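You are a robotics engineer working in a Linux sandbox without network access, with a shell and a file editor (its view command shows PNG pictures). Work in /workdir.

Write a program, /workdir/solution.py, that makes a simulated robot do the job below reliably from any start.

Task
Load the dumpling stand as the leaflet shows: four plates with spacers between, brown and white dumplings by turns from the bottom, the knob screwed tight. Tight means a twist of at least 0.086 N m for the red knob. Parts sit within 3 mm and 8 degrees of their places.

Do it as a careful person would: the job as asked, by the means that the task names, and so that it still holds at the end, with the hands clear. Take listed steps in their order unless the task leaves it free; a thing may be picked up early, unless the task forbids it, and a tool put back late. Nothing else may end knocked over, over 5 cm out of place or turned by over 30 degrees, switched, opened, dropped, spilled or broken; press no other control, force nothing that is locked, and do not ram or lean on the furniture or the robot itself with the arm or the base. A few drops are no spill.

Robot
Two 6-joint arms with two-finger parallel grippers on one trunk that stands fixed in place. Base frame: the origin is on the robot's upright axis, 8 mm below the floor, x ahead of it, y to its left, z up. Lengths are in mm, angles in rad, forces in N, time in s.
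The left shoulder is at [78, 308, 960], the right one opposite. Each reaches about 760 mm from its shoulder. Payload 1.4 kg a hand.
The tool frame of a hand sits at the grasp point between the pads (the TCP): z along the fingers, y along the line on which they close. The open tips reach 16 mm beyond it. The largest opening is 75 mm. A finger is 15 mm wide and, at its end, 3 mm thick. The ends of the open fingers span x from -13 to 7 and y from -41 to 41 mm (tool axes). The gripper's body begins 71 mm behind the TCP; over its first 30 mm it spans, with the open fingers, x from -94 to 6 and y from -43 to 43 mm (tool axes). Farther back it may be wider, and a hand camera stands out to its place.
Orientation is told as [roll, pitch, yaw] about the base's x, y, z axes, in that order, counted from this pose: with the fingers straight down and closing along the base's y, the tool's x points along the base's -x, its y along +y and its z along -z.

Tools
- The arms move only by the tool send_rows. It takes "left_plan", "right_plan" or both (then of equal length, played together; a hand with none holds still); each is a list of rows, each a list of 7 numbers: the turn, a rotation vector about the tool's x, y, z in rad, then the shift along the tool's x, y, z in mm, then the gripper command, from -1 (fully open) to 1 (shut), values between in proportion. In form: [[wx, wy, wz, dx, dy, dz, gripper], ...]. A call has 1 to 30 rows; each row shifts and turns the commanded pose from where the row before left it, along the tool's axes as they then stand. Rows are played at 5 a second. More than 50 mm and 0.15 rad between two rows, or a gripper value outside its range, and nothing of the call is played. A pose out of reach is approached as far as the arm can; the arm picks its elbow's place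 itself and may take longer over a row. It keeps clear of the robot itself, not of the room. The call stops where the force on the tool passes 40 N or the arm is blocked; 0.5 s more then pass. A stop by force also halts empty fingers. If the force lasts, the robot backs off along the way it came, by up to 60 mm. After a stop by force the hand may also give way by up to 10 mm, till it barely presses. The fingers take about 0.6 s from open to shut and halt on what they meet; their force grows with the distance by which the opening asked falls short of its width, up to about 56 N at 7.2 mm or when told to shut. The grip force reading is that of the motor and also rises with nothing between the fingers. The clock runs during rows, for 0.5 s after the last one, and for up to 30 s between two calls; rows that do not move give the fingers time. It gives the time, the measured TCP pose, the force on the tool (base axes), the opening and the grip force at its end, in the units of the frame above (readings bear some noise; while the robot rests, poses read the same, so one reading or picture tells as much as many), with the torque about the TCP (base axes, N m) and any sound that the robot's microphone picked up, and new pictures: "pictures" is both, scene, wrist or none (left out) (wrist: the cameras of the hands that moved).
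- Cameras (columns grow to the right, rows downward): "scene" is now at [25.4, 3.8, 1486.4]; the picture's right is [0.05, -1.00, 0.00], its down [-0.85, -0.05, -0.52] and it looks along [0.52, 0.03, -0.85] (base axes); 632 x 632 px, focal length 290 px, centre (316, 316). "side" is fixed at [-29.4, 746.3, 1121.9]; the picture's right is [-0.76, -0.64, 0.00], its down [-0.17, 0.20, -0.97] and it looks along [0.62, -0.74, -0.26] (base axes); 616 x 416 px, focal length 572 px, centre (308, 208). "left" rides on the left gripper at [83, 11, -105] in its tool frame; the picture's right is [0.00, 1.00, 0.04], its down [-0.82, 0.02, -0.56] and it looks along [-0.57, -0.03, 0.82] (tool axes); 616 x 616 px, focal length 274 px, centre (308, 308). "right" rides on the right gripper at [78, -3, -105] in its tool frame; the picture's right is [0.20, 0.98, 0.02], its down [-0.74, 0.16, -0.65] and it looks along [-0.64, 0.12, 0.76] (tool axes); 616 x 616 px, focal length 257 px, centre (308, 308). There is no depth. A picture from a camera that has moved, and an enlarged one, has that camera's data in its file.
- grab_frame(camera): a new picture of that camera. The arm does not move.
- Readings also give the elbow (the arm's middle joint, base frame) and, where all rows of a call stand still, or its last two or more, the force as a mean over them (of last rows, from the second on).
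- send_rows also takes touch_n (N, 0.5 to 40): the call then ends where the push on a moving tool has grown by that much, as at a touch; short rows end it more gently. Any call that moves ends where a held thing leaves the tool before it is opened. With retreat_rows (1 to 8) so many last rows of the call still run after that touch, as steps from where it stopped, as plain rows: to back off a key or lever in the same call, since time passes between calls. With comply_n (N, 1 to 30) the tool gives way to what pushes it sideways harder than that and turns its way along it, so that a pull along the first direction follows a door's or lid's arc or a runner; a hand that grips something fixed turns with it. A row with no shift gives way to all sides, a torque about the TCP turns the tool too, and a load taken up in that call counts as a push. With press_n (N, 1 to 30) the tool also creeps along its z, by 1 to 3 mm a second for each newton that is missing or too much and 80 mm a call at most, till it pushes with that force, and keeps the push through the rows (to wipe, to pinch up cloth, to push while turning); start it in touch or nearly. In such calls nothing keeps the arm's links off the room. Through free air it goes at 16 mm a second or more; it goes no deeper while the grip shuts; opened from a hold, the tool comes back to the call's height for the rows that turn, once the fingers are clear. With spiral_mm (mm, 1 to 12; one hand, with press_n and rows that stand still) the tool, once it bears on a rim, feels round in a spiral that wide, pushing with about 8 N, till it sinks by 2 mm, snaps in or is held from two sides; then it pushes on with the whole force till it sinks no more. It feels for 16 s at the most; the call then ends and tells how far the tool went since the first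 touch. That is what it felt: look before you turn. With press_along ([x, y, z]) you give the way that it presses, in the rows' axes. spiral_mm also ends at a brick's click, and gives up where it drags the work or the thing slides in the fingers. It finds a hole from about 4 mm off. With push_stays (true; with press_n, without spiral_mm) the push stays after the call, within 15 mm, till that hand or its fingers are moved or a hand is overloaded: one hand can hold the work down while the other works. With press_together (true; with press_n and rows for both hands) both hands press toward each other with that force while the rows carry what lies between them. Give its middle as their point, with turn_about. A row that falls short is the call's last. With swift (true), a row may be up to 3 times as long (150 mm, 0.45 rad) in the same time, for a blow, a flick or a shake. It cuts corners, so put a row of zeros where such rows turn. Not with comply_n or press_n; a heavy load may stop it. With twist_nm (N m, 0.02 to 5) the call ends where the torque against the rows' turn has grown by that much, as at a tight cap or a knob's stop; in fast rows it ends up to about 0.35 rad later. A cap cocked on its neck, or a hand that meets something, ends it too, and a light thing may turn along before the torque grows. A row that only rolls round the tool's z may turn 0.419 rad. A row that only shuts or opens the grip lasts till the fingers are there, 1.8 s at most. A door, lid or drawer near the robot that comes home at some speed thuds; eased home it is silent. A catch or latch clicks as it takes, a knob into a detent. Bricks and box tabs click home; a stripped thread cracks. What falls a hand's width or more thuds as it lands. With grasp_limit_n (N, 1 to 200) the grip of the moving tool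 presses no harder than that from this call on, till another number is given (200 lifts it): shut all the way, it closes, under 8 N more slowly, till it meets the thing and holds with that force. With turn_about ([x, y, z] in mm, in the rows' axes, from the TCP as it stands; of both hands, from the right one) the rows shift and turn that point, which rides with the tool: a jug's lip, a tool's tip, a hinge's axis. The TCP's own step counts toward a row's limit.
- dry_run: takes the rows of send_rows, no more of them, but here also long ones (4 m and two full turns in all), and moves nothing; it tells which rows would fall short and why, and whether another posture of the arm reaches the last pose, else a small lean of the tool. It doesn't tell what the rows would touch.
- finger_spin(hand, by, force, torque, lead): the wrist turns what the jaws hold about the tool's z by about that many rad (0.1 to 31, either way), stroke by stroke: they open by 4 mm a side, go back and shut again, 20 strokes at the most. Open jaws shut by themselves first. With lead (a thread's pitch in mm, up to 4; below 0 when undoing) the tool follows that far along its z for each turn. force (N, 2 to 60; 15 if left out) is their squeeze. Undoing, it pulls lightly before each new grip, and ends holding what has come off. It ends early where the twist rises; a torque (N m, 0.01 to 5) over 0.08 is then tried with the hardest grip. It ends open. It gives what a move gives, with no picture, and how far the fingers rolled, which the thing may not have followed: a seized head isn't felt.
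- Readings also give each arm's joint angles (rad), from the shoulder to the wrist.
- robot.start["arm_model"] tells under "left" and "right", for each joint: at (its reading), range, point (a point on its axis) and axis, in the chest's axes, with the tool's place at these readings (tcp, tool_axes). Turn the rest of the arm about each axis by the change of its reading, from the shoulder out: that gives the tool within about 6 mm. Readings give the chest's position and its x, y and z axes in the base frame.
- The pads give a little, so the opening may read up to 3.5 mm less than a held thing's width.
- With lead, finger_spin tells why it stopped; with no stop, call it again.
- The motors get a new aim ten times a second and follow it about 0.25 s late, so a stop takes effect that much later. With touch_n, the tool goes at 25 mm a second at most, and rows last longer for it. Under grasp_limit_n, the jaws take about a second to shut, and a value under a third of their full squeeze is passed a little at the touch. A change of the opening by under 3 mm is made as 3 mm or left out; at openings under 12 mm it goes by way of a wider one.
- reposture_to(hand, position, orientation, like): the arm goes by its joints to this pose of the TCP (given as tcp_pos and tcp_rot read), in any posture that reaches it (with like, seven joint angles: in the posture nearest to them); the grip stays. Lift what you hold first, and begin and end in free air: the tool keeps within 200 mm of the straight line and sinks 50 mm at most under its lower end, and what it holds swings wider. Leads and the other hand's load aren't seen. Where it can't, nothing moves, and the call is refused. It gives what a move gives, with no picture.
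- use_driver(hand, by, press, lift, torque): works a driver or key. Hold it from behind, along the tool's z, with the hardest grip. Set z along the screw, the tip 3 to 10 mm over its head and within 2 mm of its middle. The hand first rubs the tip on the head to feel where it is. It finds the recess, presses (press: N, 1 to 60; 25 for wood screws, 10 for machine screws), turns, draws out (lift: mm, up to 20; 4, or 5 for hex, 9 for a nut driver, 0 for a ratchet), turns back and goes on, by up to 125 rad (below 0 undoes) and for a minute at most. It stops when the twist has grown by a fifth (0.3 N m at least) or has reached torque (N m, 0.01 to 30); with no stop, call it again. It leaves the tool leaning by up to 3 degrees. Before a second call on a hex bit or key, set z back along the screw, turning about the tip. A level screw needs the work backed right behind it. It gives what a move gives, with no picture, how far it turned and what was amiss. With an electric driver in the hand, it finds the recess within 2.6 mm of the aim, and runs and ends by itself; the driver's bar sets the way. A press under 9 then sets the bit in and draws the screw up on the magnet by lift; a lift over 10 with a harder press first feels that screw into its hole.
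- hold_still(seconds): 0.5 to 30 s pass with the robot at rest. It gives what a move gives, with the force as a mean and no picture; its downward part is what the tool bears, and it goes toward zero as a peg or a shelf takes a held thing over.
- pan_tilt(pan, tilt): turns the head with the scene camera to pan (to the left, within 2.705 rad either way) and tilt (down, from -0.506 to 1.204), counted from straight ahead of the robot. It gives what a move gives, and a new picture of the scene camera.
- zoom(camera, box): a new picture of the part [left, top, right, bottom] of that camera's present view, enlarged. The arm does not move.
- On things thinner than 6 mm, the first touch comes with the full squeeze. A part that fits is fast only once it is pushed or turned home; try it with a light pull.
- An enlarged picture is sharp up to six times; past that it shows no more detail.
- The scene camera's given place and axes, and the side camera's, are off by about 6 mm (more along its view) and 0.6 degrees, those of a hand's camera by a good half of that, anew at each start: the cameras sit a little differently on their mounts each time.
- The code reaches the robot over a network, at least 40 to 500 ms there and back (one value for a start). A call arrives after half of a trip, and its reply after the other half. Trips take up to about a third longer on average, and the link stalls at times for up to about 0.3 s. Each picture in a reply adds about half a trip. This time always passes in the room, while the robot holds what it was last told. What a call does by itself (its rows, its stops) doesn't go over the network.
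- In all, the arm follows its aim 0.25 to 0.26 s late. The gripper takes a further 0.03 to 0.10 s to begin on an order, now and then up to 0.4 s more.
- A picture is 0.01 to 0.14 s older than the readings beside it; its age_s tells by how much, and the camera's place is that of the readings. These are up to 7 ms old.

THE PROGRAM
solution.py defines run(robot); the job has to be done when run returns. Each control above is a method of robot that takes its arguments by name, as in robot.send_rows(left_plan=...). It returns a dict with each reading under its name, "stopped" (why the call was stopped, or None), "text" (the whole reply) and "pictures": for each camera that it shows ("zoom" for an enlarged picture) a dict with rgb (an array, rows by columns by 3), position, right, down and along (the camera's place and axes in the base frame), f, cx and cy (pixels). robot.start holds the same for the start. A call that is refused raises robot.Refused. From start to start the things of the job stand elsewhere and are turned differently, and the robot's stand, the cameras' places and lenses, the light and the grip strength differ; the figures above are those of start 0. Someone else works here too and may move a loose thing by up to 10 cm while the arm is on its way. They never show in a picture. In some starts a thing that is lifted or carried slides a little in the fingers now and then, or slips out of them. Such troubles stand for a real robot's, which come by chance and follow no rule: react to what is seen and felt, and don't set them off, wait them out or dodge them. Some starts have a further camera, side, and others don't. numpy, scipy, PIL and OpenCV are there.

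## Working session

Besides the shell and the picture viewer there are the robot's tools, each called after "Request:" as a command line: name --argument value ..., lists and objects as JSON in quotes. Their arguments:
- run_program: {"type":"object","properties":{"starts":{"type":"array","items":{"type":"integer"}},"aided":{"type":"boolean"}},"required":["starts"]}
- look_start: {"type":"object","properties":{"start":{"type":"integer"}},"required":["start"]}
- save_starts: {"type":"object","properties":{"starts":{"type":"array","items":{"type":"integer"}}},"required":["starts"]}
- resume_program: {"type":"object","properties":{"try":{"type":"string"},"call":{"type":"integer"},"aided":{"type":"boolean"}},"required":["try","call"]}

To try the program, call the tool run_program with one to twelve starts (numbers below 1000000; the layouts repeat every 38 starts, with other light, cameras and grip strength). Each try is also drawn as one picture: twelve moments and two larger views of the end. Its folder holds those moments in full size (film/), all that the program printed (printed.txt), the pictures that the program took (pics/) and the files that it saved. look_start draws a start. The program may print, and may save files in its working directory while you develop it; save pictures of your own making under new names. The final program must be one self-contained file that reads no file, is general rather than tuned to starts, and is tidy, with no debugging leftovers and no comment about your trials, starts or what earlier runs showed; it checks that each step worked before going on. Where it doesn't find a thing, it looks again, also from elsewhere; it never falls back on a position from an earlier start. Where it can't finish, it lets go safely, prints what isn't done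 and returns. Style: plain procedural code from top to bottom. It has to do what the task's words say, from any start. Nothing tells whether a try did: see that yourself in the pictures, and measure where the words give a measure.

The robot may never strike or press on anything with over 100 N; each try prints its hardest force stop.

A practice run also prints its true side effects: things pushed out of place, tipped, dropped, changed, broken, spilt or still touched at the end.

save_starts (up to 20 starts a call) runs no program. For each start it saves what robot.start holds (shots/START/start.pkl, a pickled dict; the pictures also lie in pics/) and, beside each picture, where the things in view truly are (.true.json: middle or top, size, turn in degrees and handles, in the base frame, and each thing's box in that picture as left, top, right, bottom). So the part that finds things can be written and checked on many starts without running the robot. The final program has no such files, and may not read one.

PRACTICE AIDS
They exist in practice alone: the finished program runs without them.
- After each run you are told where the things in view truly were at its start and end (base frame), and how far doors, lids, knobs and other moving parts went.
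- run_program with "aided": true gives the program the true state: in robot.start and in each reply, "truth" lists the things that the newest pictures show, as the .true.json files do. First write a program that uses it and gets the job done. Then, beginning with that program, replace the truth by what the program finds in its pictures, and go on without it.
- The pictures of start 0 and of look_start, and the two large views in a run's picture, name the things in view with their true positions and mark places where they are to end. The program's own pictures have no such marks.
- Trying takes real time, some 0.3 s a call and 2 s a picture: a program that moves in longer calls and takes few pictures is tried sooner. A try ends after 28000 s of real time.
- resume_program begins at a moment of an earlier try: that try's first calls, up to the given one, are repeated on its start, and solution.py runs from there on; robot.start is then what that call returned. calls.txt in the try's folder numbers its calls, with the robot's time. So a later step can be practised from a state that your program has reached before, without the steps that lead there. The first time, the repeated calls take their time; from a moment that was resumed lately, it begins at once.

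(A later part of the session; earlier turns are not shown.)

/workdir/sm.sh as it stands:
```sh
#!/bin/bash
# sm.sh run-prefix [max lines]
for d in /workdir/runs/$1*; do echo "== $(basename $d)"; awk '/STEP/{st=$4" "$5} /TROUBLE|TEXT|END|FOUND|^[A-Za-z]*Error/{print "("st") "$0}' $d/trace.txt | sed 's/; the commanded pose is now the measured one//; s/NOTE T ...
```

Request:
run_program --starts '[2,3,6,7,8,10,11,12,14,16,18,19]' --aided true

```text
start 2: the program ran to its end; ended at 2206 s after 1074 calls; force stops 0; side effects: stand dumpling broken; stand dumpling broken; stand dumpling broken; picture: runs/019_start2/film.png
truly, at the start (base frame, mm): stand foot middle [441.0, -99.0, 836.0], turned -100.0 degrees; steamer plate middle [520.0, 76.0, 753.0], turned -120.0 degrees; brown dumpling middle [478.0, -453.0, 763.0], turned -51.0 degrees; brown dumpling middle [411.0, -462.0, 763.0], turned 123.0 degrees; brown dumpling middle [346.0, -452.0, 763.0], turned 135.0 degrees; black spacer middle [356.0, -38.0, 752.0], turned 4.0 degrees; steamer plate middle [520.0, 223.0, 753.0], turned -82.0 degrees; white dumpling middle [496.0, -305.0, 763.0], turned 73.0 degrees; white dumpling middle [418.0, -303.0, 763.0], turned -58.0 degrees; white dumpling middle [358.0, -300.0, 763.0], turned -122.0 degrees; black spacer middle [362.0, -99.0, 752.0], turned 55.0 degrees; steamer plate middle [366.0, 78.0, 753.0], turned -134.0 degrees; brown dumpling middle [501.0, -384.0, 763.0], turned 81.0 degrees; brown dumpling middle [425.0, -370.0, 763.0], turned -171.0 degrees; brown dumpling middle [365.0, -370.0, 763.0], turned -109.0 degrees; black spacer middle [368.0, -153.0, 752.0], turned 26.0 degrees
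truly, at the end (base frame, mm): stand foot middle [438.0, -118.0, 836.0], turned -110.0 degrees; steamer plate middle [437.0, -119.0, 815.0], turned 113.0 degrees; brown dumpling middle [474.0, -103.0, 780.0], turned -143.0 degrees; brown dumpling middle [405.0, -95.0, 780.0], turned 156.0 degrees; brown dumpling middle [472.0, -101.0, 870.0], turned 62.0 degrees; black spacer middle [438.0, -118.0, 838.0], turned 9.0 degrees; steamer plate middle [437.0, -119.0, 860.0], turned 115.0 degrees; white dumpling middle [497.0, -306.0, 763.0], turned 73.0 degrees; white dumpling middle [474.0, -103.0, 825.0], turned -178.0 degrees; white dumpling middle [358.0, -300.0, 763.0], turned -122.0 degrees; black spacer middle [362.0, -99.0, 752.0], turned 55.0 degrees; steamer plate middle [438.0, -118.0, 771.0], turned 113.0 degrees; brown dumpling middle [406.0, -96.0, 870.0], turned 138.0 degrees; brown dumpling middle [432.0, -157.0, 780.0], turned -119.0 degrees; brown dumpling middle [433.0, -156.0, 869.0], turned -124.0 degrees; black spacer middle [438.0, -118.0, 793.0], turned 13.0 degrees
Stopped, as the left arm fell short of its aim. Not done: black spacer, steel plate, white dumpling, white dumpling, white dumpling, red knob.
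The hands may not be clear: the left arm fell short of its aim.

start 3: the program ran to its end; ended at 1307 s after 665 calls; force stops 0; side effects: stand dumpling broken; stand dumpling broken; stand dumpling broken; picture: runs/019_start3/film.png
truly, at the start (base frame, mm): stand foot middle [574.0, 96.0, 842.0], turned -89.0 degrees; steamer plate middle [621.0, 251.0, 759.0], turned -27.0 degrees; brown dumpling middle [452.0, -69.0, 769.0], turned -175.0 degrees; brown dumpling middle [527.0, -76.0, 769.0], turned 7.0 degrees; brown dumpling middle [572.0, -54.0, 769.0], turned -66.0 degrees; black spacer middle [457.0, 132.0, 758.0], turned -126.0 degrees; steamer plate middle [616.0, 400.0, 759.0], turned 75.0 degrees; white dumpling middle [470.0, -216.0, 769.0], turned -13.0 degrees; white dumpling middle [525.0, -211.0, 769.0], turned 117.0 degrees; white dumpling middle [603.0, -185.0, 769.0], turned 131.0 degrees; black spacer middle [466.0, 69.0, 758.0], turned -91.0 degrees; steamer plate middle [456.0, 242.0, 759.0], turned -168.0 degrees; brown dumpling middle [451.0, -135.0, 769.0], turned 117.0 degrees; brown dumpling middle [534.0, -149.0, 769.0], turned 70.0 degrees; brown dumpling middle [598.0, -135.0, 769.0], turned 171.0 degrees; black spacer middle [457.0, 20.0, 758.0], turned -124.0 degrees
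truly, at the end (base frame, mm): stand foot middle [574.0, 95.0, 842.0], turned -89.0 degrees; steamer plate middle [575.0, 95.0, 821.0], turned -104.0 degrees; brown dumpling middle [539.0, 110.0, 786.0], turned 176.0 degrees; brown dumpling middle [606.0, 116.0, 786.0], turned -129.0 degrees; brown dumpling middle [572.0, -54.0, 769.0], turned -66.0 degrees; black spacer middle [574.0, 96.0, 799.0], turned -135.0 degrees; steamer plate middle [616.0, 400.0, 759.0], turned 75.0 degrees; white dumpling middle [602.0, 124.0, 830.0], turned -116.0 degrees; white dumpling middle [537.0, 105.0, 830.0], turned 131.0 degrees; white dumpling middle [603.0, -185.0, 769.0], turned 131.0 degrees; black spacer middle [466.0, 69.0, 758.0], turned -91.0 degrees; steamer plate middle [456.0, 242.0, 759.0], turned -168.0 degrees; brown dumpling middle [579.0, 57.0, 786.0], turned 139.0 degrees; brown dumpling middle [534.0, -148.0, 769.0], turned 70.0 degrees; brown dumpling middle [598.0, -135.0, 769.0], turned 171.0 degrees; black spacer middle [562.0, 106.0, 831.0], turned -107.0 degrees
Stopped, as no spacer can be reached. Not done: black spacer, steel plate, brown dumpling, brown dumpling, brown dumpling, black spacer, steel plate, white dumpling, white dumpling, white dumpling, red knob.

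start 6: the program ran to its end; ended at 1795 s after 784 calls; force stops 0; side effects: none; picture: runs/019_start6/film.png
truly, at the start (base frame, mm): stand foot middle [427.0, -101.0, 841.0], turned -111.0 degrees; steamer plate middle [484.0, 66.0, 761.0], turned 81.0 degrees; brown dumpling middle [454.0, -468.0, 771.0], turned -15.0 degrees; brown dumpling middle [396.0, -485.0, 771.0], turned -121.0 degrees; brown dumpling middle [341.0, -468.0, 771.0], turned 132.0 degrees; black spacer middle [334.0, -45.0, 760.0], turned 152.0 degrees; steamer plate middle [491.0, 214.0, 761.0], turned -113.0 degrees; white dumpling middle [479.0, -351.0, 771.0], turned 120.0 degrees; white dumpling middle [400.0, -344.0, 771.0], turned 132.0 degrees; white dumpling middle [332.0, -330.0, 771.0], turned 24.0 degrees; black spacer middle [332.0, -114.0, 760.0], turned -42.0 degrees; steamer plate middle [334.0, 74.0, 761.0], turned 41.0 degrees; brown dumpling middle [460.0, -417.0, 771.0], turned 155.0 degrees; brown dumpling middle [411.0, -406.0, 771.0], turned -12.0 degrees; brown dumpling middle [330.0, -409.0, 771.0], turned 171.0 degrees; black spacer middle [336.0, -161.0, 760.0], turned -7.0 degrees
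truly, at the end (base frame, mm): stand foot middle [422.0, -124.0, 841.0], turned -82.0 degrees; steamer plate middle [422.0, -125.0, 821.0], turned -3.0 degrees; brown dumpling middle [454.0, -468.0, 771.0], turned -15.0 degrees; brown dumpling middle [391.0, -104.0, 787.0], turned -100.0 degrees; brown dumpling middle [419.0, -161.0, 787.0], turned -97.0 degrees; black spacer middle [334.0, -45.0, 760.0], turned 152.0 degrees; steamer plate middle [423.0, -125.0, 778.0], turned 115.0 degrees; white dumpling middle [479.0, -351.0, 771.0], turned 120.0 degrees; white dumpling middle [392.0, -105.0, 830.0], turned 151.0 degrees; white dumpling middle [332.0, -330.0, 771.0], turned 24.0 degrees; black spacer middle [422.0, -124.0, 800.0], turned -26.0 degrees; steamer plate middle [422.0, -125.0, 865.0], turned 76.0 degrees; brown dumpling middle [460.0, -417.0, 771.0], turned 155.0 degrees; brown dumpling middle [456.0, -109.0, 787.0], turned -126.0 degrees; brown dumpling middle [330.0, -409.0, 771.0], turned 171.0 degrees; black spacer middle [423.0, -125.0, 843.0], turned -29.0 degrees
Stopped, as no further steel plate is to be seen. Not done: steel plate, brown dumpling, brown dumpling, brown dumpling, black spacer, steel plate, white dumpling, white dumpling, white dumpling, red knob.

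start 7: the program ran to its end; ended at 543 s after 275 calls; force stops 0; side effects: stand dumpling is still touched; picture: runs/019_start7/film.png
truly, at the start (base frame, mm): stand foot middle [591.0, -19.0, 840.0], turned -97.0 degrees; steamer plate middle [603.0, 211.0, 758.0], turned -111.0 degrees; brown dumpling middle [422.0, -307.0, 768.0], turned 144.0 degrees; brown dumpling middle [424.0, -234.0, 768.0], turned 46.0 degrees; brown dumpling middle [411.0, -179.0, 768.0], turned -20.0 degrees; black spacer middle [434.0, 86.0, 757.0], turned 39.0 degrees; steamer plate middle [586.0, 371.0, 758.0], turned -60.0 degrees; white dumpling middle [526.0, -300.0, 768.0], turned 83.0 degrees; white dumpling middle [546.0, -241.0, 768.0], turned 94.0 degrees; white dumpling middle [534.0, -194.0, 768.0], turned 5.0 degrees; black spacer middle [448.0, 24.0, 757.0], turned 83.0 degrees; steamer plate middle [432.0, 200.0, 758.0], turned 127.0 degrees; brown dumpling middle [474.0, -310.0, 768.0], turned -141.0 degrees; brown dumpling middle [479.0, -228.0, 768.0], turned -147.0 degrees; brown dumpling middle [492.0, -170.0, 768.0], turned 59.0 degrees; black spacer middle [440.0, -40.0, 757.0], turned 143.0 degrees
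truly, at the end (base frame, mm): stand foot middle [591.0, -19.0, 840.0], turned -97.0 degrees; steamer plate middle [603.0, 211.0, 758.0], turned -111.0 degrees; brown dumpling middle [422.0, -307.0, 768.0], turned 144.0 degrees; brown dumpling middle [420.0, -263.0, 768.0], turned 45.0 degrees; brown dumpling middle [561.0, 2.0, 784.0], turned -22.0 degrees; black spacer middle [434.0, 86.0, 757.0], turned 39.0 degrees; steamer plate middle [586.0, 371.0, 758.0], turned -60.0 degrees; white dumpling middle [526.0, -300.0, 768.0], turned 83.0 degrees; white dumpling middle [546.0, -241.0, 768.0], turned 94.0 degrees; white dumpling middle [534.0, -194.0, 768.0], turned 5.0 degrees; black spacer middle [448.0, 24.0, 757.0], turned 83.0 degrees; steamer plate middle [592.0, -20.0, 775.0], turned -6.0 degrees; brown dumpling middle [474.0, -310.0, 768.0], turned -141.0 degrees; brown dumpling middle [626.0, -4.0, 784.0], turned -17.0 degrees; brown dumpling middle [575.0, -68.0, 831.0], turned 87.0 degrees; black spacer middle [440.0, -40.0, 757.0], turned 143.0 degrees
Stopped, as the right arm was stopped: stopped in row 1 (right hand): the held thing left the tool; the commanded pose is now the measured one. Not done: brown dumpling, black spacer, steel plate, white dumpling, white dumpling, white dumpling, black spacer, steel plate, brown dumpling, brown dumpling, brown dumpling, black spacer, steel plate, white dumpling, white dumpling, white dumpling, red knob.
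The hands may not be clear: the right arm was stopped: stopped in row 1 (right hand): the held thing left the tool; the commanded pose is now the measured one.

start 8: the program ran to its end; ended at 2164 s after 1246 calls; force stops 0; side effects: none; picture: runs/019_start8/film.png
truly, at the start (base frame, mm): stand foot middle [533.0, 107.0, 837.0], turned -74.0 degrees; steamer plate middle [581.0, 285.0, 753.0], turned 60.0 degrees; brown dumpling middle [621.0, -251.0, 764.0], turned 122.0 degrees; brown dumpling middle [557.0, -235.0, 764.0], turned -126.0 degrees; brown dumpling middle [498.0, -233.0, 764.0], turned 122.0 degrees; black spacer middle [456.0, 146.0, 752.0], turned 19.0 degrees; steamer plate middle [559.0, 435.0, 753.0], turned 51.0 degrees; white dumpling middle [622.0, -98.0, 764.0], turned 36.0 degrees; white dumpling middle [549.0, -113.0, 764.0], turned 83.0 degrees; white dumpling middle [492.0, -104.0, 764.0], turned -102.0 degrees; black spacer middle [446.0, 107.0, 752.0], turned -59.0 degrees; steamer plate middle [434.0, 261.0, 753.0], turned -134.0 degrees; brown dumpling middle [626.0, -167.0, 764.0], turned 54.0 degrees; brown dumpling middle [541.0, -180.0, 764.0], turned 112.0 degrees; brown dumpling middle [492.0, -168.0, 764.0], turned -64.0 degrees; black spacer middle [458.0, 37.0, 752.0], turned -3.0 degrees
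truly, at the end (base frame, mm): stand foot middle [522.0, 133.0, 837.0], turned -118.0 degrees; steamer plate middle [522.0, 133.0, 861.0], turned -166.0 degrees; brown dumpling middle [495.0, 108.0, 871.0], turned 138.0 degrees; brown dumpling middle [496.0, 103.0, 780.0], turned -109.0 degrees; brown dumpling middle [561.0, 126.0, 780.0], turned -43.0 degrees; black spacer middle [522.0, 133.0, 794.0], turned -28.0 degrees; steamer plate middle [522.0, 133.0, 816.0], turned -161.0 degrees; white dumpling middle [509.0, 172.0, 916.0], turned -40.0 degrees; white dumpling middle [560.0, 127.0, 826.0], turned -76.0 degrees; white dumpling middle [496.0, 106.0, 826.0], turned -155.0 degrees; black spacer middle [523.0, 133.0, 839.0], turned -136.0 degrees; steamer plate middle [522.0, 133.0, 907.0], turned 78.0 degrees; brown dumpling middle [560.0, 125.0, 871.0], turned -111.0 degrees; brown dumpling middle [512.0, 170.0, 871.0], turned 64.0 degrees; brown dumpling middle [508.0, 169.0, 780.0], turned -120.0 degrees; black spacer middle [523.0, 133.0, 884.0], turned -87.0 degrees
Not sure: a white dumpling may be out of its place.

start 10: the program ran to its end; ended at 1462 s after 777 calls; force stops 0; side effects: stand dumpling broken; picture: runs/019_start10/film.png
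truly, at the start (base frame, mm): stand foot middle [463.0, 113.0, 828.0], turned -82.0 degrees; steamer plate middle [508.0, 281.0, 749.0], turned -116.0 degrees; brown dumpling middle [502.0, -232.0, 759.0], turned -37.0 degrees; brown dumpling middle [449.0, -227.0, 759.0], turned -53.0 degrees; brown dumpling middle [376.0, -225.0, 759.0], turned 170.0 degrees; black spacer middle [365.0, 178.0, 748.0], turned 167.0 degrees; steamer plate middle [528.0, 443.0, 749.0], turned -177.0 degrees; white dumpling middle [508.0, -105.0, 759.0], turned -157.0 degrees; white dumpling middle [449.0, -90.0, 759.0], turned -89.0 degrees; white dumpling middle [367.0, -101.0, 759.0], turned 172.0 degrees; black spacer middle [376.0, 103.0, 748.0], turned 166.0 degrees; steamer plate middle [356.0, 295.0, 749.0], turned 101.0 degrees; brown dumpling middle [490.0, -151.0, 759.0], turned 1.0 degrees; brown dumpling middle [433.0, -164.0, 759.0], turned -84.0 degrees; brown dumpling middle [376.0, -149.0, 759.0], turned -2.0 degrees; black spacer middle [385.0, 55.0, 748.0], turned 75.0 degrees
truly, at the end (base frame, mm): stand foot middle [428.0, 154.0, 828.0], turned -103.0 degrees; steamer plate middle [508.0, 281.0, 749.0], turned -116.0 degrees; brown dumpling middle [503.0, -232.0, 759.0], turned -37.0 degrees; brown dumpling middle [447.0, 122.0, 775.0], turned 42.0 degrees; brown dumpling middle [391.0, 153.0, 775.0], turned -110.0 degrees; black spacer middle [355.0, 189.0, 748.0], turned 164.0 degrees; steamer plate middle [429.0, 153.0, 809.0], turned 164.0 degrees; white dumpling middle [509.0, -105.0, 759.0], turned -157.0 degrees; white dumpling middle [450.0, -91.0, 759.0], turned -89.0 degrees; white dumpling middle [368.0, -102.0, 759.0], turned 172.0 degrees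; black spacer middle [428.0, 153.0, 787.0], turned -174.0 degrees; steamer plate middle [357.0, 295.0, 749.0], turned 101.0 degrees; brown dumpling middle [490.0, -151.0, 759.0], turned 1.0 degrees; brown dumpling middle [445.0, 186.0, 775.0], turned 172.0 degrees; brown dumpling middle [377.0, -149.0, 759.0], turned -2.0 degrees; black spacer middle [385.0, 55.0, 748.0], turned 75.0 degrees
Stopped, as the left arm fell short of its aim. Not done: white dumpling, white dumpling, white dumpling, black spacer, steel plate, brown dumpling, brown dumpling, brown dumpling, black spacer, steel plate, white dumpling, white dumpling, white dumpling, red knob.

start 11: the program ran to its end; ended at 505 s after 226 calls; force stops 0; side effects: stand dumpling broken; picture: runs/019_start11/film.png
truly, at the start (base frame, mm): stand foot middle [539.0, -97.0, 836.0], turned -98.0 degrees; steamer plate middle [543.0, 88.0, 754.0], turned 48.0 degrees; brown dumpling middle [479.0, -413.0, 765.0], turned -31.0 degrees; brown dumpling middle [418.0, -396.0, 765.0], turned -117.0 degrees; brown dumpling middle [356.0, -407.0, 765.0], turned 65.0 degrees; black spacer middle [380.0, -20.0, 753.0], turned 141.0 degrees; steamer plate middle [548.0, 253.0, 754.0], turned -119.0 degrees; white dumpling middle [513.0, -299.0, 765.0], turned 121.0 degrees; white dumpling middle [443.0, -295.0, 765.0], turned 36.0 degrees; white dumpling middle [363.0, -272.0, 765.0], turned 89.0 degrees; black spacer middle [370.0, -67.0, 753.0], turned 131.0 degrees; steamer plate middle [395.0, 99.0, 754.0], turned 104.0 degrees; brown dumpling middle [494.0, -369.0, 765.0], turned -155.0 degrees; brown dumpling middle [439.0, -349.0, 765.0], turned -138.0 degrees; brown dumpling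 middle [384.0, -335.0, 765.0], turned 64.0 degrees; black spacer middle [372.0, -120.0, 753.0], turned -107.0 degrees
truly, at the end (base frame, mm): stand foot middle [539.0, -97.0, 836.0], turned -98.0 degrees; steamer plate middle [543.0, 88.0, 754.0], turned 48.0 degrees; brown dumpling middle [479.0, -413.0, 765.0], turned -33.0 degrees; brown dumpling middle [418.0, -397.0, 765.0], turned -121.0 degrees; brown dumpling middle [356.0, -410.0, 765.0], turned 68.0 degrees; black spacer middle [380.0, -20.0, 753.0], turned 141.0 degrees; steamer plate middle [548.0, 253.0, 754.0], turned -119.0 degrees; white dumpling middle [513.0, -299.0, 765.0], turned 121.0 degrees; white dumpling middle [443.0, -295.0, 765.0], turned 36.0 degrees; white dumpling middle [363.0, -272.0, 765.0], turned 89.0 degrees; black spacer middle [370.0, -67.0, 753.0], turned 131.0 degrees; steamer plate middle [539.0, -97.0, 771.0], turned 116.0 degrees; brown dumpling middle [506.0, -342.0, 765.0], turned -160.0 degrees; brown dumpling middle [439.0, -349.0, 765.0], turned -138.0 degrees; brown dumpling middle [384.0, -335.0, 765.0], turned 64.0 degrees; black spacer middle [372.0, -120.0, 753.0], turned -107.0 degrees
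Stopped, as the held dumpling or the stand is not where it should be. Not done: brown dumpling, brown dumpling, brown dumpling, black spacer, steel plate, white dumpling, white dumpling, white dumpling, black spacer, steel plate, brown dumpling, brown dumpling, brown dumpling, black spacer, steel plate, white dumpling, white dumpling, white dumpling, red knob.
The hands may not be clear: the right arm fell short of its aim.

start 12: the program ran to its end; ended at 2385 s after 1260 calls; force stops 0; side effects: stand dumpling broken; picture: runs/019_start12/film.png
truly, at the start (base frame, mm): stand foot middle [546.0, 43.0, 835.0], turned 175.0 degrees; steamer plate middle [571.0, 224.0, 754.0], turned 161.0 degrees; brown dumpling middle [395.0, -255.0, 765.0], turned -55.0 degrees; brown dumpling middle [403.0, -208.0, 765.0], turned -59.0 degrees; brown dumpling middle [408.0, -145.0, 765.0], turned 119.0 degrees; black spacer middle [416.0, 124.0, 754.0], turned 135.0 degrees; steamer plate middle [592.0, 397.0, 754.0], turned -89.0 degrees; white dumpling middle [518.0, -270.0, 765.0], turned 48.0 degrees; white dumpling middle [534.0, -197.0, 765.0], turned 35.0 degrees; white dumpling middle [527.0, -147.0, 765.0], turned -7.0 degrees; black spacer middle [414.0, 48.0, 754.0], turned 34.0 degrees; steamer plate middle [420.0, 241.0, 754.0], turned -97.0 degrees; brown dumpling middle [463.0, -262.0, 765.0], turned 173.0 degrees; brown dumpling middle [453.0, -201.0, 765.0], turned -122.0 degrees; brown dumpling middle [462.0, -125.0, 765.0], turned -94.0 degrees; black spacer middle [421.0, -8.0, 754.0], turned -110.0 degrees
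truly, at the end (base frame, mm): stand foot middle [546.0, 44.0, 835.0], turned 175.0 degrees; steamer plate middle [623.0, 85.0, 756.0], turned 124.0 degrees; brown dumpling middle [510.0, 60.0, 867.0], turned -60.0 degrees; brown dumpling middle [514.0, 61.0, 780.0], turned -36.0 degrees; brown dumpling middle [578.0, 64.0, 780.0], turned -27.0 degrees; black spacer middle [546.0, 44.0, 793.0], turned 83.0 degrees; steamer plate middle [546.0, 44.0, 858.0], turned 126.0 degrees; white dumpling middle [518.0, -269.0, 765.0], turned 47.0 degrees; white dumpling middle [534.0, -196.0, 765.0], turned 35.0 degrees; white dumpling middle [528.0, -146.0, 765.0], turned -8.0 degrees; black spacer middle [546.0, 44.0, 879.0], turned 46.0 degrees; steamer plate middle [545.0, 44.0, 815.0], turned 125.0 degrees; brown dumpling middle [576.0, 67.0, 867.0], turned 94.0 degrees; brown dumpling middle [552.0, 9.0, 862.0], turned 133.0 degrees; brown dumpling middle [547.0, 7.0, 780.0], turned -52.0 degrees; black spacer middle [546.0, 44.0, 836.0], turned -119.0 degrees
Stopped, as no further steel plate is to be seen. Not done: steel plate, white dumpling, white dumpling, white dumpling, red knob.

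start 14: the program ran to its end; ended at 2141 s after 1133 calls; force stops 0; side effects: stand dumpling broken; picture: runs/019_start14/film.png
truly, at the start (base frame, mm): stand foot middle [467.0, -103.0, 848.0], turned -76.0 degrees; steamer plate middle [496.0, 87.0, 765.0], turned -49.0 degrees; brown dumpling middle [520.0, -423.0, 775.0], turned 160.0 degrees; brown dumpling middle [434.0, -423.0, 775.0], turned -23.0 degrees; brown dumpling middle [365.0, -431.0, 775.0], turned -25.0 degrees; black spacer middle [351.0, -33.0, 764.0], turned -3.0 degrees; steamer plate middle [494.0, 252.0, 765.0], turned -142.0 degrees; white dumpling middle [513.0, -303.0, 775.0], turned -123.0 degrees; white dumpling middle [425.0, -301.0, 775.0], turned -120.0 degrees; white dumpling middle [358.0, -309.0, 775.0], turned 62.0 degrees; black spacer middle [344.0, -77.0, 764.0], turned 134.0 degrees; steamer plate middle [346.0, 96.0, 765.0], turned -79.0 degrees; brown dumpling middle [507.0, -353.0, 775.0], turned 27.0 degrees; brown dumpling middle [432.0, -357.0, 775.0], turned -23.0 degrees; brown dumpling middle [369.0, -362.0, 775.0], turned -34.0 degrees; black spacer middle [346.0, -145.0, 764.0], turned 5.0 degrees
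truly, at the end (base frame, mm): stand foot middle [466.0, -103.0, 848.0], turned -75.0 degrees; steamer plate middle [466.0, -102.0, 872.0], turned -127.0 degrees; brown dumpling middle [502.0, -87.0, 881.0], turned -10.0 degrees; brown dumpling middle [502.0, -88.0, 791.0], turned -127.0 degrees; brown dumpling middle [463.0, -141.0, 791.0], turned 67.0 degrees; black spacer middle [466.0, -102.0, 805.0], turned -44.0 degrees; steamer plate middle [466.0, -103.0, 827.0], turned 104.0 degrees; white dumpling middle [513.0, -303.0, 775.0], turned -123.0 degrees; white dumpling middle [437.0, -74.0, 836.0], turned -147.0 degrees; white dumpling middle [358.0, -309.0, 775.0], turned 62.0 degrees; black spacer middle [466.0, -102.0, 850.0], turned 144.0 degrees; steamer plate middle [355.0, 121.0, 765.0], turned -77.0 degrees; brown dumpling middle [461.0, -142.0, 881.0], turned 32.0 degrees; brown dumpling middle [435.0, -80.0, 791.0], turned -32.0 degrees; brown dumpling middle [434.0, -79.0, 881.0], turned -51.0 degrees; black spacer middle [466.0, -103.0, 895.0], turned -78.0 degrees
Stopped, as the fingers did not get hold of the plate. Not done: steel plate, white dumpling, white dumpling, white dumpling, red knob.

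start 16: the program ran to its end; ended at 2373 s after 1656 calls; force stops 0; side effects: stand plate is still touched; picture: runs/019_start16/film.png
truly, at the start (base frame, mm): stand foot middle [454.0, 82.0, 847.0], turned -93.0 degrees; steamer plate middle [492.0, 269.0, 763.0], turned -126.0 degrees; brown dumpling middle [502.0, -232.0, 773.0], turned -100.0 degrees; brown dumpling middle [439.0, -239.0, 773.0], turned -38.0 degrees; brown dumpling middle [387.0, -261.0, 773.0], turned 142.0 degrees; black spacer middle [339.0, 166.0, 762.0], turned 102.0 degrees; steamer plate middle [483.0, 425.0, 763.0], turned 151.0 degrees; white dumpling middle [496.0, -108.0, 773.0], turned -107.0 degrees; white dumpling middle [443.0, -108.0, 773.0], turned -49.0 degrees; white dumpling middle [382.0, -125.0, 773.0], turned -95.0 degrees; black spacer middle [357.0, 108.0, 762.0], turned 54.0 degrees; steamer plate middle [328.0, 271.0, 763.0], turned -161.0 degrees; brown dumpling middle [526.0, -168.0, 773.0], turned -115.0 degrees; brown dumpling middle [456.0, -184.0, 773.0], turned -65.0 degrees; brown dumpling middle [369.0, -183.0, 773.0], turned -26.0 degrees; black spacer middle [366.0, 49.0, 762.0], turned 54.0 degrees
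truly, at the end (base frame, mm): stand foot middle [455.0, 82.0, 847.0], turned -93.0 degrees; steamer plate middle [454.0, 82.0, 826.0], turned 135.0 degrees; brown dumpling middle [502.0, -233.0, 773.0], turned -100.0 degrees; brown dumpling middle [483.0, 109.0, 790.0], turned -140.0 degrees; brown dumpling middle [387.0, -261.0, 773.0], turned 142.0 degrees; black spacer middle [339.0, 166.0, 762.0], turned 102.0 degrees; steamer plate middle [455.0, 81.0, 780.0], turned 13.0 degrees; white dumpling middle [496.0, -109.0, 773.0], turned -107.0 degrees; white dumpling middle [443.0, -108.0, 773.0], turned -49.0 degrees; white dumpling middle [464.0, 43.0, 835.0], turned -31.0 degrees; black spacer middle [455.0, 82.0, 848.0], turned 68.0 degrees; steamer plate middle [332.0, 269.0, 763.0], turned -161.0 degrees; brown dumpling middle [465.0, 44.0, 790.0], turned -82.0 degrees; brown dumpling middle [418.0, 93.0, 790.0], turned -44.0 degrees; brown dumpling middle [369.0, -183.0, 773.0], turned -26.0 degrees; black spacer middle [455.0, 82.0, 803.0], turned 21.0 degrees
Stopped, as the left arm fell short of its aim. Not done: steel plate, brown dumpling, brown dumpling, brown dumpling, black spacer, steel plate, white dumpling, white dumpling, white dumpling, red knob.
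The hands may not be clear: the left arm fell short of its aim.

start 18: the program ran to its end; ended at 1291 s after 789 calls; force stops 0; side effects: none; picture: runs/019_start18/film.png
truly, at the start (base frame, mm): stand foot middle [604.0, -78.0, 852.0], turned -176.0 degrees; steamer plate middle [627.0, 82.0, 767.0], turned 83.0 degrees; brown dumpling middle [447.0, -222.0, 778.0], turned 144.0 degrees; brown dumpling middle [495.0, -213.0, 778.0], turned -31.0 degrees; brown dumpling middle [566.0, -217.0, 778.0], turned -164.0 degrees; black spacer middle [456.0, -9.0, 766.0], turned 34.0 degrees; steamer plate middle [646.0, 251.0, 767.0], turned -147.0 degrees; white dumpling middle [457.0, -341.0, 778.0], turned 67.0 degrees; white dumpling middle [520.0, -331.0, 778.0], turned 11.0 degrees; white dumpling middle [569.0, -331.0, 778.0], turned -67.0 degrees; black spacer middle [469.0, -78.0, 766.0], turned -165.0 degrees; steamer plate middle [469.0, 109.0, 767.0], turned 124.0 degrees; brown dumpling middle [423.0, -279.0, 778.0], turned 100.0 degrees; brown dumpling middle [497.0, -276.0, 778.0], turned -137.0 degrees; brown dumpling middle [572.0, -279.0, 778.0], turned -158.0 degrees; black spacer middle [470.0, -117.0, 766.0], turned 158.0 degrees
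truly, at the end (base frame, mm): stand foot middle [590.0, -64.0, 852.0], turned -171.0 degrees; steamer plate middle [627.0, 82.0, 767.0], turned 83.0 degrees; brown dumpling middle [447.0, -222.0, 778.0], turned 144.0 degrees; brown dumpling middle [582.0, -102.0, 795.0], turned -12.0 degrees; brown dumpling middle [625.0, -49.0, 795.0], turned 84.0 degrees; black spacer middle [590.0, -64.0, 808.0], turned 20.0 degrees; steamer plate middle [634.0, 260.0, 767.0], turned -151.0 degrees; white dumpling middle [457.0, -341.0, 778.0], turned 67.0 degrees; white dumpling middle [520.0, -331.0, 778.0], turned 11.0 degrees; white dumpling middle [569.0, -331.0, 778.0], turned -67.0 degrees; black spacer middle [469.0, -78.0, 766.0], turned -165.0 degrees; steamer plate middle [589.0, -64.0, 785.0], turned -8.0 degrees; brown dumpling middle [423.0, -279.0, 778.0], turned 100.0 degrees; brown dumpling middle [559.0, -39.0, 795.0], turned -152.0 degrees; brown dumpling middle [572.0, -279.0, 778.0], turned -158.0 degrees; black spacer middle [470.0, -117.0, 766.0], turned 158.0 degrees
Stopped, as the plate does not go onto the rod. Not done: steel plate, white dumpling, white dumpling, white dumpling, black spacer, steel plate, brown dumpling, brown dumpling, brown dumpling, black spacer, steel plate, white dumpling, white dumpling, white dumpling, red knob.

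start 19: the program ran to its end; ended at 1153 s after 597 calls; force stops 0; side effects: none; picture: runs/019_start19/film.png
truly, at the start (base frame, mm): stand foot middle [512.0, 56.0, 830.0], turned -69.0 degrees; steamer plate middle [492.0, 257.0, 750.0], turned -9.0 degrees; brown dumpling middle [422.0, -88.0, 760.0], turned 103.0 degrees; brown dumpling middle [504.0, -75.0, 760.0], turned -60.0 degrees; brown dumpling middle [554.0, -58.0, 760.0], turned -113.0 degrees; black spacer middle [367.0, 84.0, 749.0], turned 61.0 degrees; steamer plate middle [460.0, 402.0, 750.0], turned -121.0 degrees; white dumpling middle [442.0, -221.0, 760.0], turned 40.0 degrees; white dumpling middle [506.0, -219.0, 760.0], turned 15.0 degrees; white dumpling middle [583.0, -197.0, 760.0], turned -168.0 degrees; black spacer middle [388.0, 49.0, 749.0], turned 69.0 degrees; steamer plate middle [347.0, 214.0, 750.0], turned 41.0 degrees; brown dumpling middle [447.0, -147.0, 760.0], turned -156.0 degrees; brown dumpling middle [496.0, -149.0, 760.0], turned 14.0 degrees; brown dumpling middle [565.0, -130.0, 760.0], turned 131.0 degrees; black spacer middle [413.0, -8.0, 749.0], turned -65.0 degrees
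truly, at the end (base frame, mm): stand foot middle [512.0, 57.0, 830.0], turned -71.0 degrees; steamer plate middle [465.0, 241.0, 750.0], turned 8.0 degrees; brown dumpling middle [478.0, 73.0, 775.0], turned 81.0 degrees; brown dumpling middle [543.0, 78.0, 775.0], turned 143.0 degrees; brown dumpling middle [554.0, -58.0, 760.0], turned -113.0 degrees; black spacer middle [367.0, 84.0, 749.0], turned 61.0 degrees; steamer plate middle [512.0, 57.0, 767.0], turned 125.0 degrees; white dumpling middle [442.0, -221.0, 760.0], turned 40.0 degrees; white dumpling middle [506.0, -219.0, 760.0], turned 15.0 degrees; white dumpling middle [583.0, -197.0, 760.0], turned -168.0 degrees; black spacer middle [512.0, 57.0, 788.0], turned 179.0 degrees; steamer plate middle [331.0, 210.0, 750.0], turned 39.0 degrees; brown dumpling middle [515.0, 20.0, 775.0], turned -137.0 degrees; brown dumpling middle [496.0, -149.0, 760.0], turned 14.0 degrees; brown dumpling middle [565.0, -130.0, 760.0], turned 131.0 degrees; black spacer middle [413.0, -8.0, 749.0], turned -65.0 degrees
Stopped, as the fingers did not get hold of the plate. Not done: steel plate, white dumpling, white dumpling, white dumpling, black spacer, steel plate, brown dumpling, brown dumpling, brown dumpling, black spacer, steel plate, white dumpling, white dumpling, white dumpling, red knob.
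```

```bash
cd /workdir && ./sm.sh 019 12 | cut -c1-220 | head -200
```

```text
== 019_start10
(0 plate) [50 112s] ! something has been moved 
(0 plate) [57 126s] FOUND st4 0.43 [447. 121. 743.] lean 0.13 0.79
(0 plate) [85 181s] ! something has been moved 
(0 plate) [92 196s] FOUND st4 0.43 [440. 129. 743.] lean 0.16 0.78
(0 plate) [148 282s] ! the held plate or the stand is not where it should be 
(0 plate) [155 299s] FOUND st4 0.44 [419. 159. 742.] lean 0.13 0.78
(0 plate) [155 299s] FOUND sp18 0.53 [370. 102. 747.] lean 1.42 0.93
(0 plate) [155 299s] FOUND sp19 0.51 [356. 184. 747.] lean 1.19 0.87
(1 dumpling) [202 388s] TEXT send_rows ['stopped in row 3 (right hand): the held thing left the tool']
(1 dumpling) [202 388s] ! the right arm was stopped: stopped in row 3 (right hand): the held thing left the tool 
(1 dumpling) [220 431s] TEXT send_rows ['stopped in row 3 (right hand): the held thing left the tool']
(1 dumpling) [220 431s] ! the right arm was stopped: stopped in row 3 (right hand): the held thing left the tool 
== 019_start11
(1 dumpling) [73 157s] TEXT send_rows ['stopped in row 3 (right hand): the held thing left the tool']
(1 dumpling) [73 157s] ! the right arm was stopped: stopped in row 3 (right hand): the held thing left the tool 
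(1 dumpling) [91 202s] TEXT send_rows ['stopped in row 3 (right hand): the held thing left the tool']
(1 dumpling) [91 202s] ! the right arm was stopped: stopped in row 3 (right hand): the held thing left the tool 
(1 dumpling) [110 249s] TEXT send_rows ['stopped in row 3 (right hand): the held thing left the tool']
(1 dumpling) [110 249s] ! the right arm was stopped: stopped in row 3 (right hand): the held thing left the tool 
(1 dumpling) [128 294s] TEXT send_rows ['stopped in row 3 (right hand): the held thing left the tool']
(1 dumpling) [128 294s] ! the right arm was stopped: stopped in row 3 (right hand): the held thing left the tool 
(1 dumpling) [147 340s] TEXT send_rows ['stopped in row 3 (right hand): the held thing left the tool']
(1 dumpling) [147 340s] ! the right arm was stopped: stopped in row 3 (right hand): the held thing left the tool 
(1 dumpling) [165 384s] TEXT send_rows ['stopped in row 3 (right hand): the held thing left the tool']
(1 dumpling) [165 384s] ! the right arm was stopped: stopped in row 3 (right hand): the held thing left the tool 
== 019_start12
(0 plate) [35 87s] TEXT send_rows ['stopped in row 6 (left hand): the held thing left the tool']
(0 plate) [35 87s] ! the left arm was stopped: stopped in row 6 (left hand): the held thing left the tool 
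(0 plate) [44 103s] FOUND pl1 0.34 [416. 247. 752.] lean 0.14 0.83
(1 dumpling) [96 201s] TEXT send_rows ['stopped in row 3 (right hand): the held thing left the tool']
(1 dumpling) [96 201s] ! the right arm was stopped: stopped in row 3 (right hand): the held thing left the tool 
(1 dumpling) [115 244s] TEXT send_rows ['stopped in row 3 (right hand): the held thing left the tool']
(1 dumpling) [115 244s] ! the right arm was stopped: stopped in row 3 (right hand): the held thing left the tool 
(2 dumpling) [185 377s] TEXT send_rows ['stopped in row 13 (right hand): the held thing left the tool']
(2 dumpling) [185 377s] ! the right arm was stopped: stopped in row 13 (right hand): the held thing left the tool 
(2 dumpling) [194 393s] FOUND br6 0.44 [445. -73. 759.] lean 0.18 0.89
(2 dumpling) [194 393s] FOUND br7 0.41 [ 464. -123.  759.] lean 0.98 0.97
(2 dumpling) [204 421s] TEXT send_rows ['stopped in row 3 (right hand): the held thing left the tool']
== 019_start14
(1 dumpling) [76 168s] TEXT send_rows ['stopped in row 3 (right hand): the held thing left the tool']
(1 dumpling) [76 168s] ! the right arm was stopped: stopped in row 3 (right hand): the held thing left the tool 
(2 dumpling) [148 313s] TEXT send_rows ['stopped in row 3 (right hand): the held thing left the tool']
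(2 dumpling) [148 313s] ! the right arm was stopped: stopped in row 3 (right hand): the held thing left the tool 
(3 dumpling) [196 409s] TEXT send_rows ['stopped in row 3 (right hand): the held thing left the tool']
(3 dumpling) [196 409s] ! the right arm was stopped: stopped in row 3 (right hand): the held thing left the tool 
(6 dumpling) [360 695s] TEXT send_rows ['stopped in row 3 (right hand): the held thing left the tool']
(6 dumpling) [360 695s] ! the right arm was stopped: stopped in row 3 (right hand): the held thing left the tool 
(7 dumpling) [431 838s] TEXT send_rows ['stopped in row 3 (right hand): the held thing left the tool']
(7 dumpling) [431 838s] ! the right arm was stopped: stopped in row 3 (right hand): the held thing left the tool 
(7 dumpling) [449 885s] TEXT send_rows ['stopped in row 3 (right hand): the held thing left the tool']
(7 dumpling) [449 885s] ! the right arm was stopped: stopped in row 3 (right hand): the held thing left the tool 
== 019_start16
(1 dumpling) [71 160s] FOUND br9 0.43 [ 458. -185.  768.] lean 2.17 0.99
(2 dumpling) [121 258s] TEXT send_rows ['stopped in row 3 (right hand): the held thing left the tool']
(2 dumpling) [121 258s] ! the right arm was stopped: stopped in row 3 (right hand): the held thing left the tool 
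(2 dumpling) [140 299s] TEXT send_rows ['stopped in row 3 (right hand): the held thing left the tool']
(2 dumpling) [140 299s] ! the right arm was stopped: stopped in row 3 (right hand): the held thing left the tool 
(2 dumpling) [158 340s] TEXT send_rows ['stopped in row 3 (right hand): the held thing left the tool']
(2 dumpling) [158 340s] ! the right arm was stopped: stopped in row 3 (right hand): the held thing left the tool 
(6 dumpling) [314 578s] TEXT send_rows ['stopped in row 3 (right hand): the held thing left the tool']
(6 dumpling) [314 578s] ! the right arm was stopped: stopped in row 3 (right hand): the held thing left the tool 
(6 dumpling) [333 620s] TEXT send_rows ['stopped in row 3 (right hand): the held thing left the tool']
(6 dumpling) [333 620s] ! the right arm was stopped: stopped in row 3 (right hand): the held thing left the tool 
(6 dumpling) [352 663s] TEXT send_rows ['stopped in row 3 (right hand): the held thing left the tool']
== 019_start18
(1 dumpling) [112 190s] TEXT send_rows ['stopped in row 3 (right hand): the held thing left the tool']
(1 dumpling) [112 190s] ! the right arm was stopped: stopped in row 3 (right hand): the held thing left the tool 
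(1 dumpling) [130 233s] TEXT send_rows ['stopped in row 3 (right hand): the held thing left the tool']
(1 dumpling) [130 233s] ! the right arm was stopped: stopped in row 3 (right hand): the held thing left the tool 
(1 dumpling) [150 276s] TEXT send_rows ['stopped in row 3 (right hand): the held thing left the tool']
(1 dumpling) [150 276s] ! the right arm was stopped: stopped in row 3 (right hand): the held thing left the tool 
(1 dumpling) [170 321s] TEXT send_rows ['stopped in row 3 (right hand): the held thing left the tool']
(1 dumpling) [170 321s] ! the right arm was stopped: stopped in row 3 (right hand): the held thing left the tool 
(3 dumpling) [257 474s] TEXT send_rows ['stopped in row 3 (right hand): the held thing left the tool']
(3 dumpling) [257 474s] ! the right arm was stopped: stopped in row 3 (right hand): the held thing left the tool 
(3 dumpling) [277 516s] TEXT send_rows ['stopped in row 3 (right hand): the held thing left the tool']
(3 dumpling) [277 516s] ! the right arm was stopped: stopped in row 3 (right hand): the held thing left the tool 
== 019_start19
(0 []) [6 10s] FOUND kn17 0.56 [340.  -1. 769.] lean 80.02 0.98
(1 dumpling) [81 180s] TEXT send_rows ['stopped in row 3 (right hand): the held thing left the tool']
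(1 dumpling) [81 180s] ! the right arm was stopped: stopped in row 3 (right hand): the held thing left the tool 
(1 dumpling) [102 228s] TEXT send_rows ['stopped in row 3 (right hand): the held thing left the tool']
(1 dumpling) [102 228s] ! the right arm was stopped: stopped in row 3 (right hand): the held thing left the tool 
(1 dumpling) [122 274s] TEXT send_rows ['stopped in row 3 (right hand): the held thing left the tool']
(1 dumpling) [122 274s] ! the right arm was stopped: stopped in row 3 (right hand): the held thing left the tool 
(1 dumpling) [142 320s] TEXT send_rows ['stopped in row 3 (right hand): the held thing left the tool']
(1 dumpling) [142 320s] ! the right arm was stopped: stopped in row 3 (right hand): the held thing left the tool 
(3 dumpling) [238 499s] TEXT send_rows ['stopped in row 3 (right hand): the held thing left the tool']
(3 dumpling) [238 499s] ! the right arm was stopped: stopped in row 3 (right hand): the held thing left the tool 
(4 spacer) [299 604s] TEXT send_rows ['heard: thud']
== 019_start2
(1 dumpling) [108 206s] TEXT send_rows ['stopped in row 3 (right hand): the held thing left the tool']
(1 dumpling) [108 206s] ! the right arm was stopped: stopped in row 3 (right hand): the held thing left the tool 
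(1 dumpling) [116 224s] FOUND br9 0.44 [ 412. -475.  763.] lean 2.21 0.94
(2 dumpling) [153 300s] FOUND br7 0.47 [ 498. -364.  763.] lean 1.69 0.91
(7 dumpling) [340 646s] TEXT send_rows ['stopped in row 3 (right hand): the held thing left the tool']
(7 dumpling) [340 646s] ! the right arm was stopped: stopped in row 3 (right hand): the held thing left the tool 
(7 dumpling) [358 692s] ! the fingers did not get hold of the dumpling 
(7 dumpling) [377 739s] ! the fingers did not get hold of the dumpling 
(7 dumpling) [395 783s] ! the fingers did not get hold of the dumpling 
(7 dumpling) [414 828s] ! the fingers did not get hold of the dumpling 
(7 dumpling) [432 874s] TEXT send_rows ['stopped in row 3 (right hand): the held thing left the tool']
(7 dumpling) [432 874s] ! the right arm was stopped: stopped in row 3 (right hand): the held thing left the tool 
== 019_start3
(2 dumpling) [111 216s] TEXT send_rows ['stopped in row 3 (right hand): the held thing left the tool']
(2 dumpling) [111 216s] ! the right arm was stopped: stopped in row 3 (right hand): the held thing left the tool 
(2 dumpling) [130 259s] TEXT send_rows ['stopped in row 3 (right hand): the held thing left the tool']
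(2 dumpling) [130 259s] ! the right arm was stopped: stopped in row 3 (right hand): the held thing left the tool 
(2 dumpling) [138 275s] FOUND br5 0.48 [464. -71. 760.] lean 0.42 0.67
(3 dumpling) [181 349s] TEXT send_rows ['stopped in row 3 (right hand): the held thing left the tool']
(3 dumpling) [181 349s] ! the right arm was stopped: stopped in row 3 (right hand): the held thing left the tool 
(6 dumpling) [299 539s] TEXT send_rows ['stopped in row 3 (right hand): the held thing left the tool']
(6 dumpling) [299 539s] ! the right arm was stopped: stopped in row 3 (right hand): the held thing left the tool 
(7 dumpling) [360 653s] TEXT send_rows ['stopped in row 3 (right hand): the held thing left the tool']
(7 dumpling) [360 653s] ! the right arm was stopped: stopped in row 3 (right hand): the held thing left the tool 
(8 dumpling) [406 737s] TEXT send_rows ['stopped in row 3 (right hand): the held thing left the tool']
== 019_start6
(1 dumpling) [68 164s] TEXT send_rows ['stopped in row 15 (right hand): the held thing left the tool']
(1 dumpling) [68 164s] ! the right arm was stopped: stopped in row 15 (right hand): the held thing left the tool 
(2 dumpling) [105 248s] ! the top plate did not turn as it should 
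(3 dumpling) [166 389s] TEXT send_rows ['stopped in row 19 (right hand): the held thing left the tool']
(3 dumpling) [166 389s] ! the right arm was stopped: stopped in row 19 (right hand): the held thing left the tool 
(3 dumpling) [175 405s] FOUND br7 0.40 [ 430. -263.  768.] lean 2.32 0.87
(3 dumpling) [175 405s] FOUND wh11 0.70 [ 394. -264.  768.] lean 0.95 1.00
(3 dumpling) [186 439s] TEXT send_rows ['stopped in row 1 (right hand): the held thing left the tool']
(3 dumpling) [186 439s] ! the right arm was stopped: stopped in row 1 (right hand): the held thing left the tool 
(6 dumpling) [286 625s] TEXT send_rows ['stopped in row 3 (right hand): the held thing left the tool']
(6 dumpling) [286 625s] ! the right arm was stopped: stopped in row 3 (right hand): the held thing left the tool 
(6 dumpling) [304 672s] TEXT send_rows ['stopped in row 3 (right hand): the held thing left the tool']
== 019_start7
(1 dumpling) [69 140s] TEXT send_rows ['stopped in row 3 (right hand): the held thing left the tool']
(1 dumpling) [69 140s] ! the right arm was stopped: stopped in row 3 (right hand): the held thing left the tool 
(1 dumpling) [87 182s] TEXT send_rows ['stopped in row 3 (right hand): the held thing left the tool']
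(1 dumpling) [87 182s] ! the right arm was stopped: stopped in row 3 (right hand): the held thing left the tool 
(1 dumpling) [106 227s] TEXT send_rows ['stopped in row 3 (right hand): the held thing left the tool']
(1 dumpling) [106 227s] ! the right arm was stopped: stopped in row 3 (right hand): the held thing left the tool 
(1 dumpling) [124 269s] TEXT send_rows ['stopped in row 3 (right hand): the held thing left the tool']
(1 dumpling) [124 269s] ! the right arm was stopped: stopped in row 3 (right hand): the held thing left the tool 
(1 dumpling) [138 303s] ! the dumpling is not where it was 
(1 dumpling) [143 316s] FOUND br10 0.37 [ 424. -260.  763.] lean 2.40 0.97
(3 dumpling) [231 469s] TEXT send_rows ['stopped in row 3 (right hand): the held thing left the tool']
(3 dumpling) [231 469s] ! the right arm was stopped: stopped in row 3 (right hand): the held thing left the tool 
== 019_start8
(3 dumpling) [179 342s] TEXT send_rows ['stopped in row 1 (right hand): the held thing left the tool']
(3 dumpling) [179 342s] ! the right arm was stopped: stopped in row 1 (right hand): the held thing left the tool 
(12 dumpling) [487 881s] TEXT send_rows ['stopped in row 3 (right hand): the held thing left the tool']
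(12 dumpling) [487 881s] ! the right arm was stopped: stopped in row 3 (right hand): the held thing left the tool 
(16 dumpling) [636 1131s] TEXT send_rows ['stopped in row 3 (right hand): the held thing left the tool']
(16 dumpling) [636 1131s] ! the right arm was stopped: stopped in row 3 (right hand): the held thing left the tool 
(17 dumpling) [704 1264s] TEXT send_rows ['stopped in row 3 (right hand): the held thing left the tool']
(17 dumpling) [704 1264s] ! the right arm was stopped: stopped in row 3 (right hand): the held thing left the tool 
(20 [('wh11',) [1246 2164s] END 20 cpu 138.33
```

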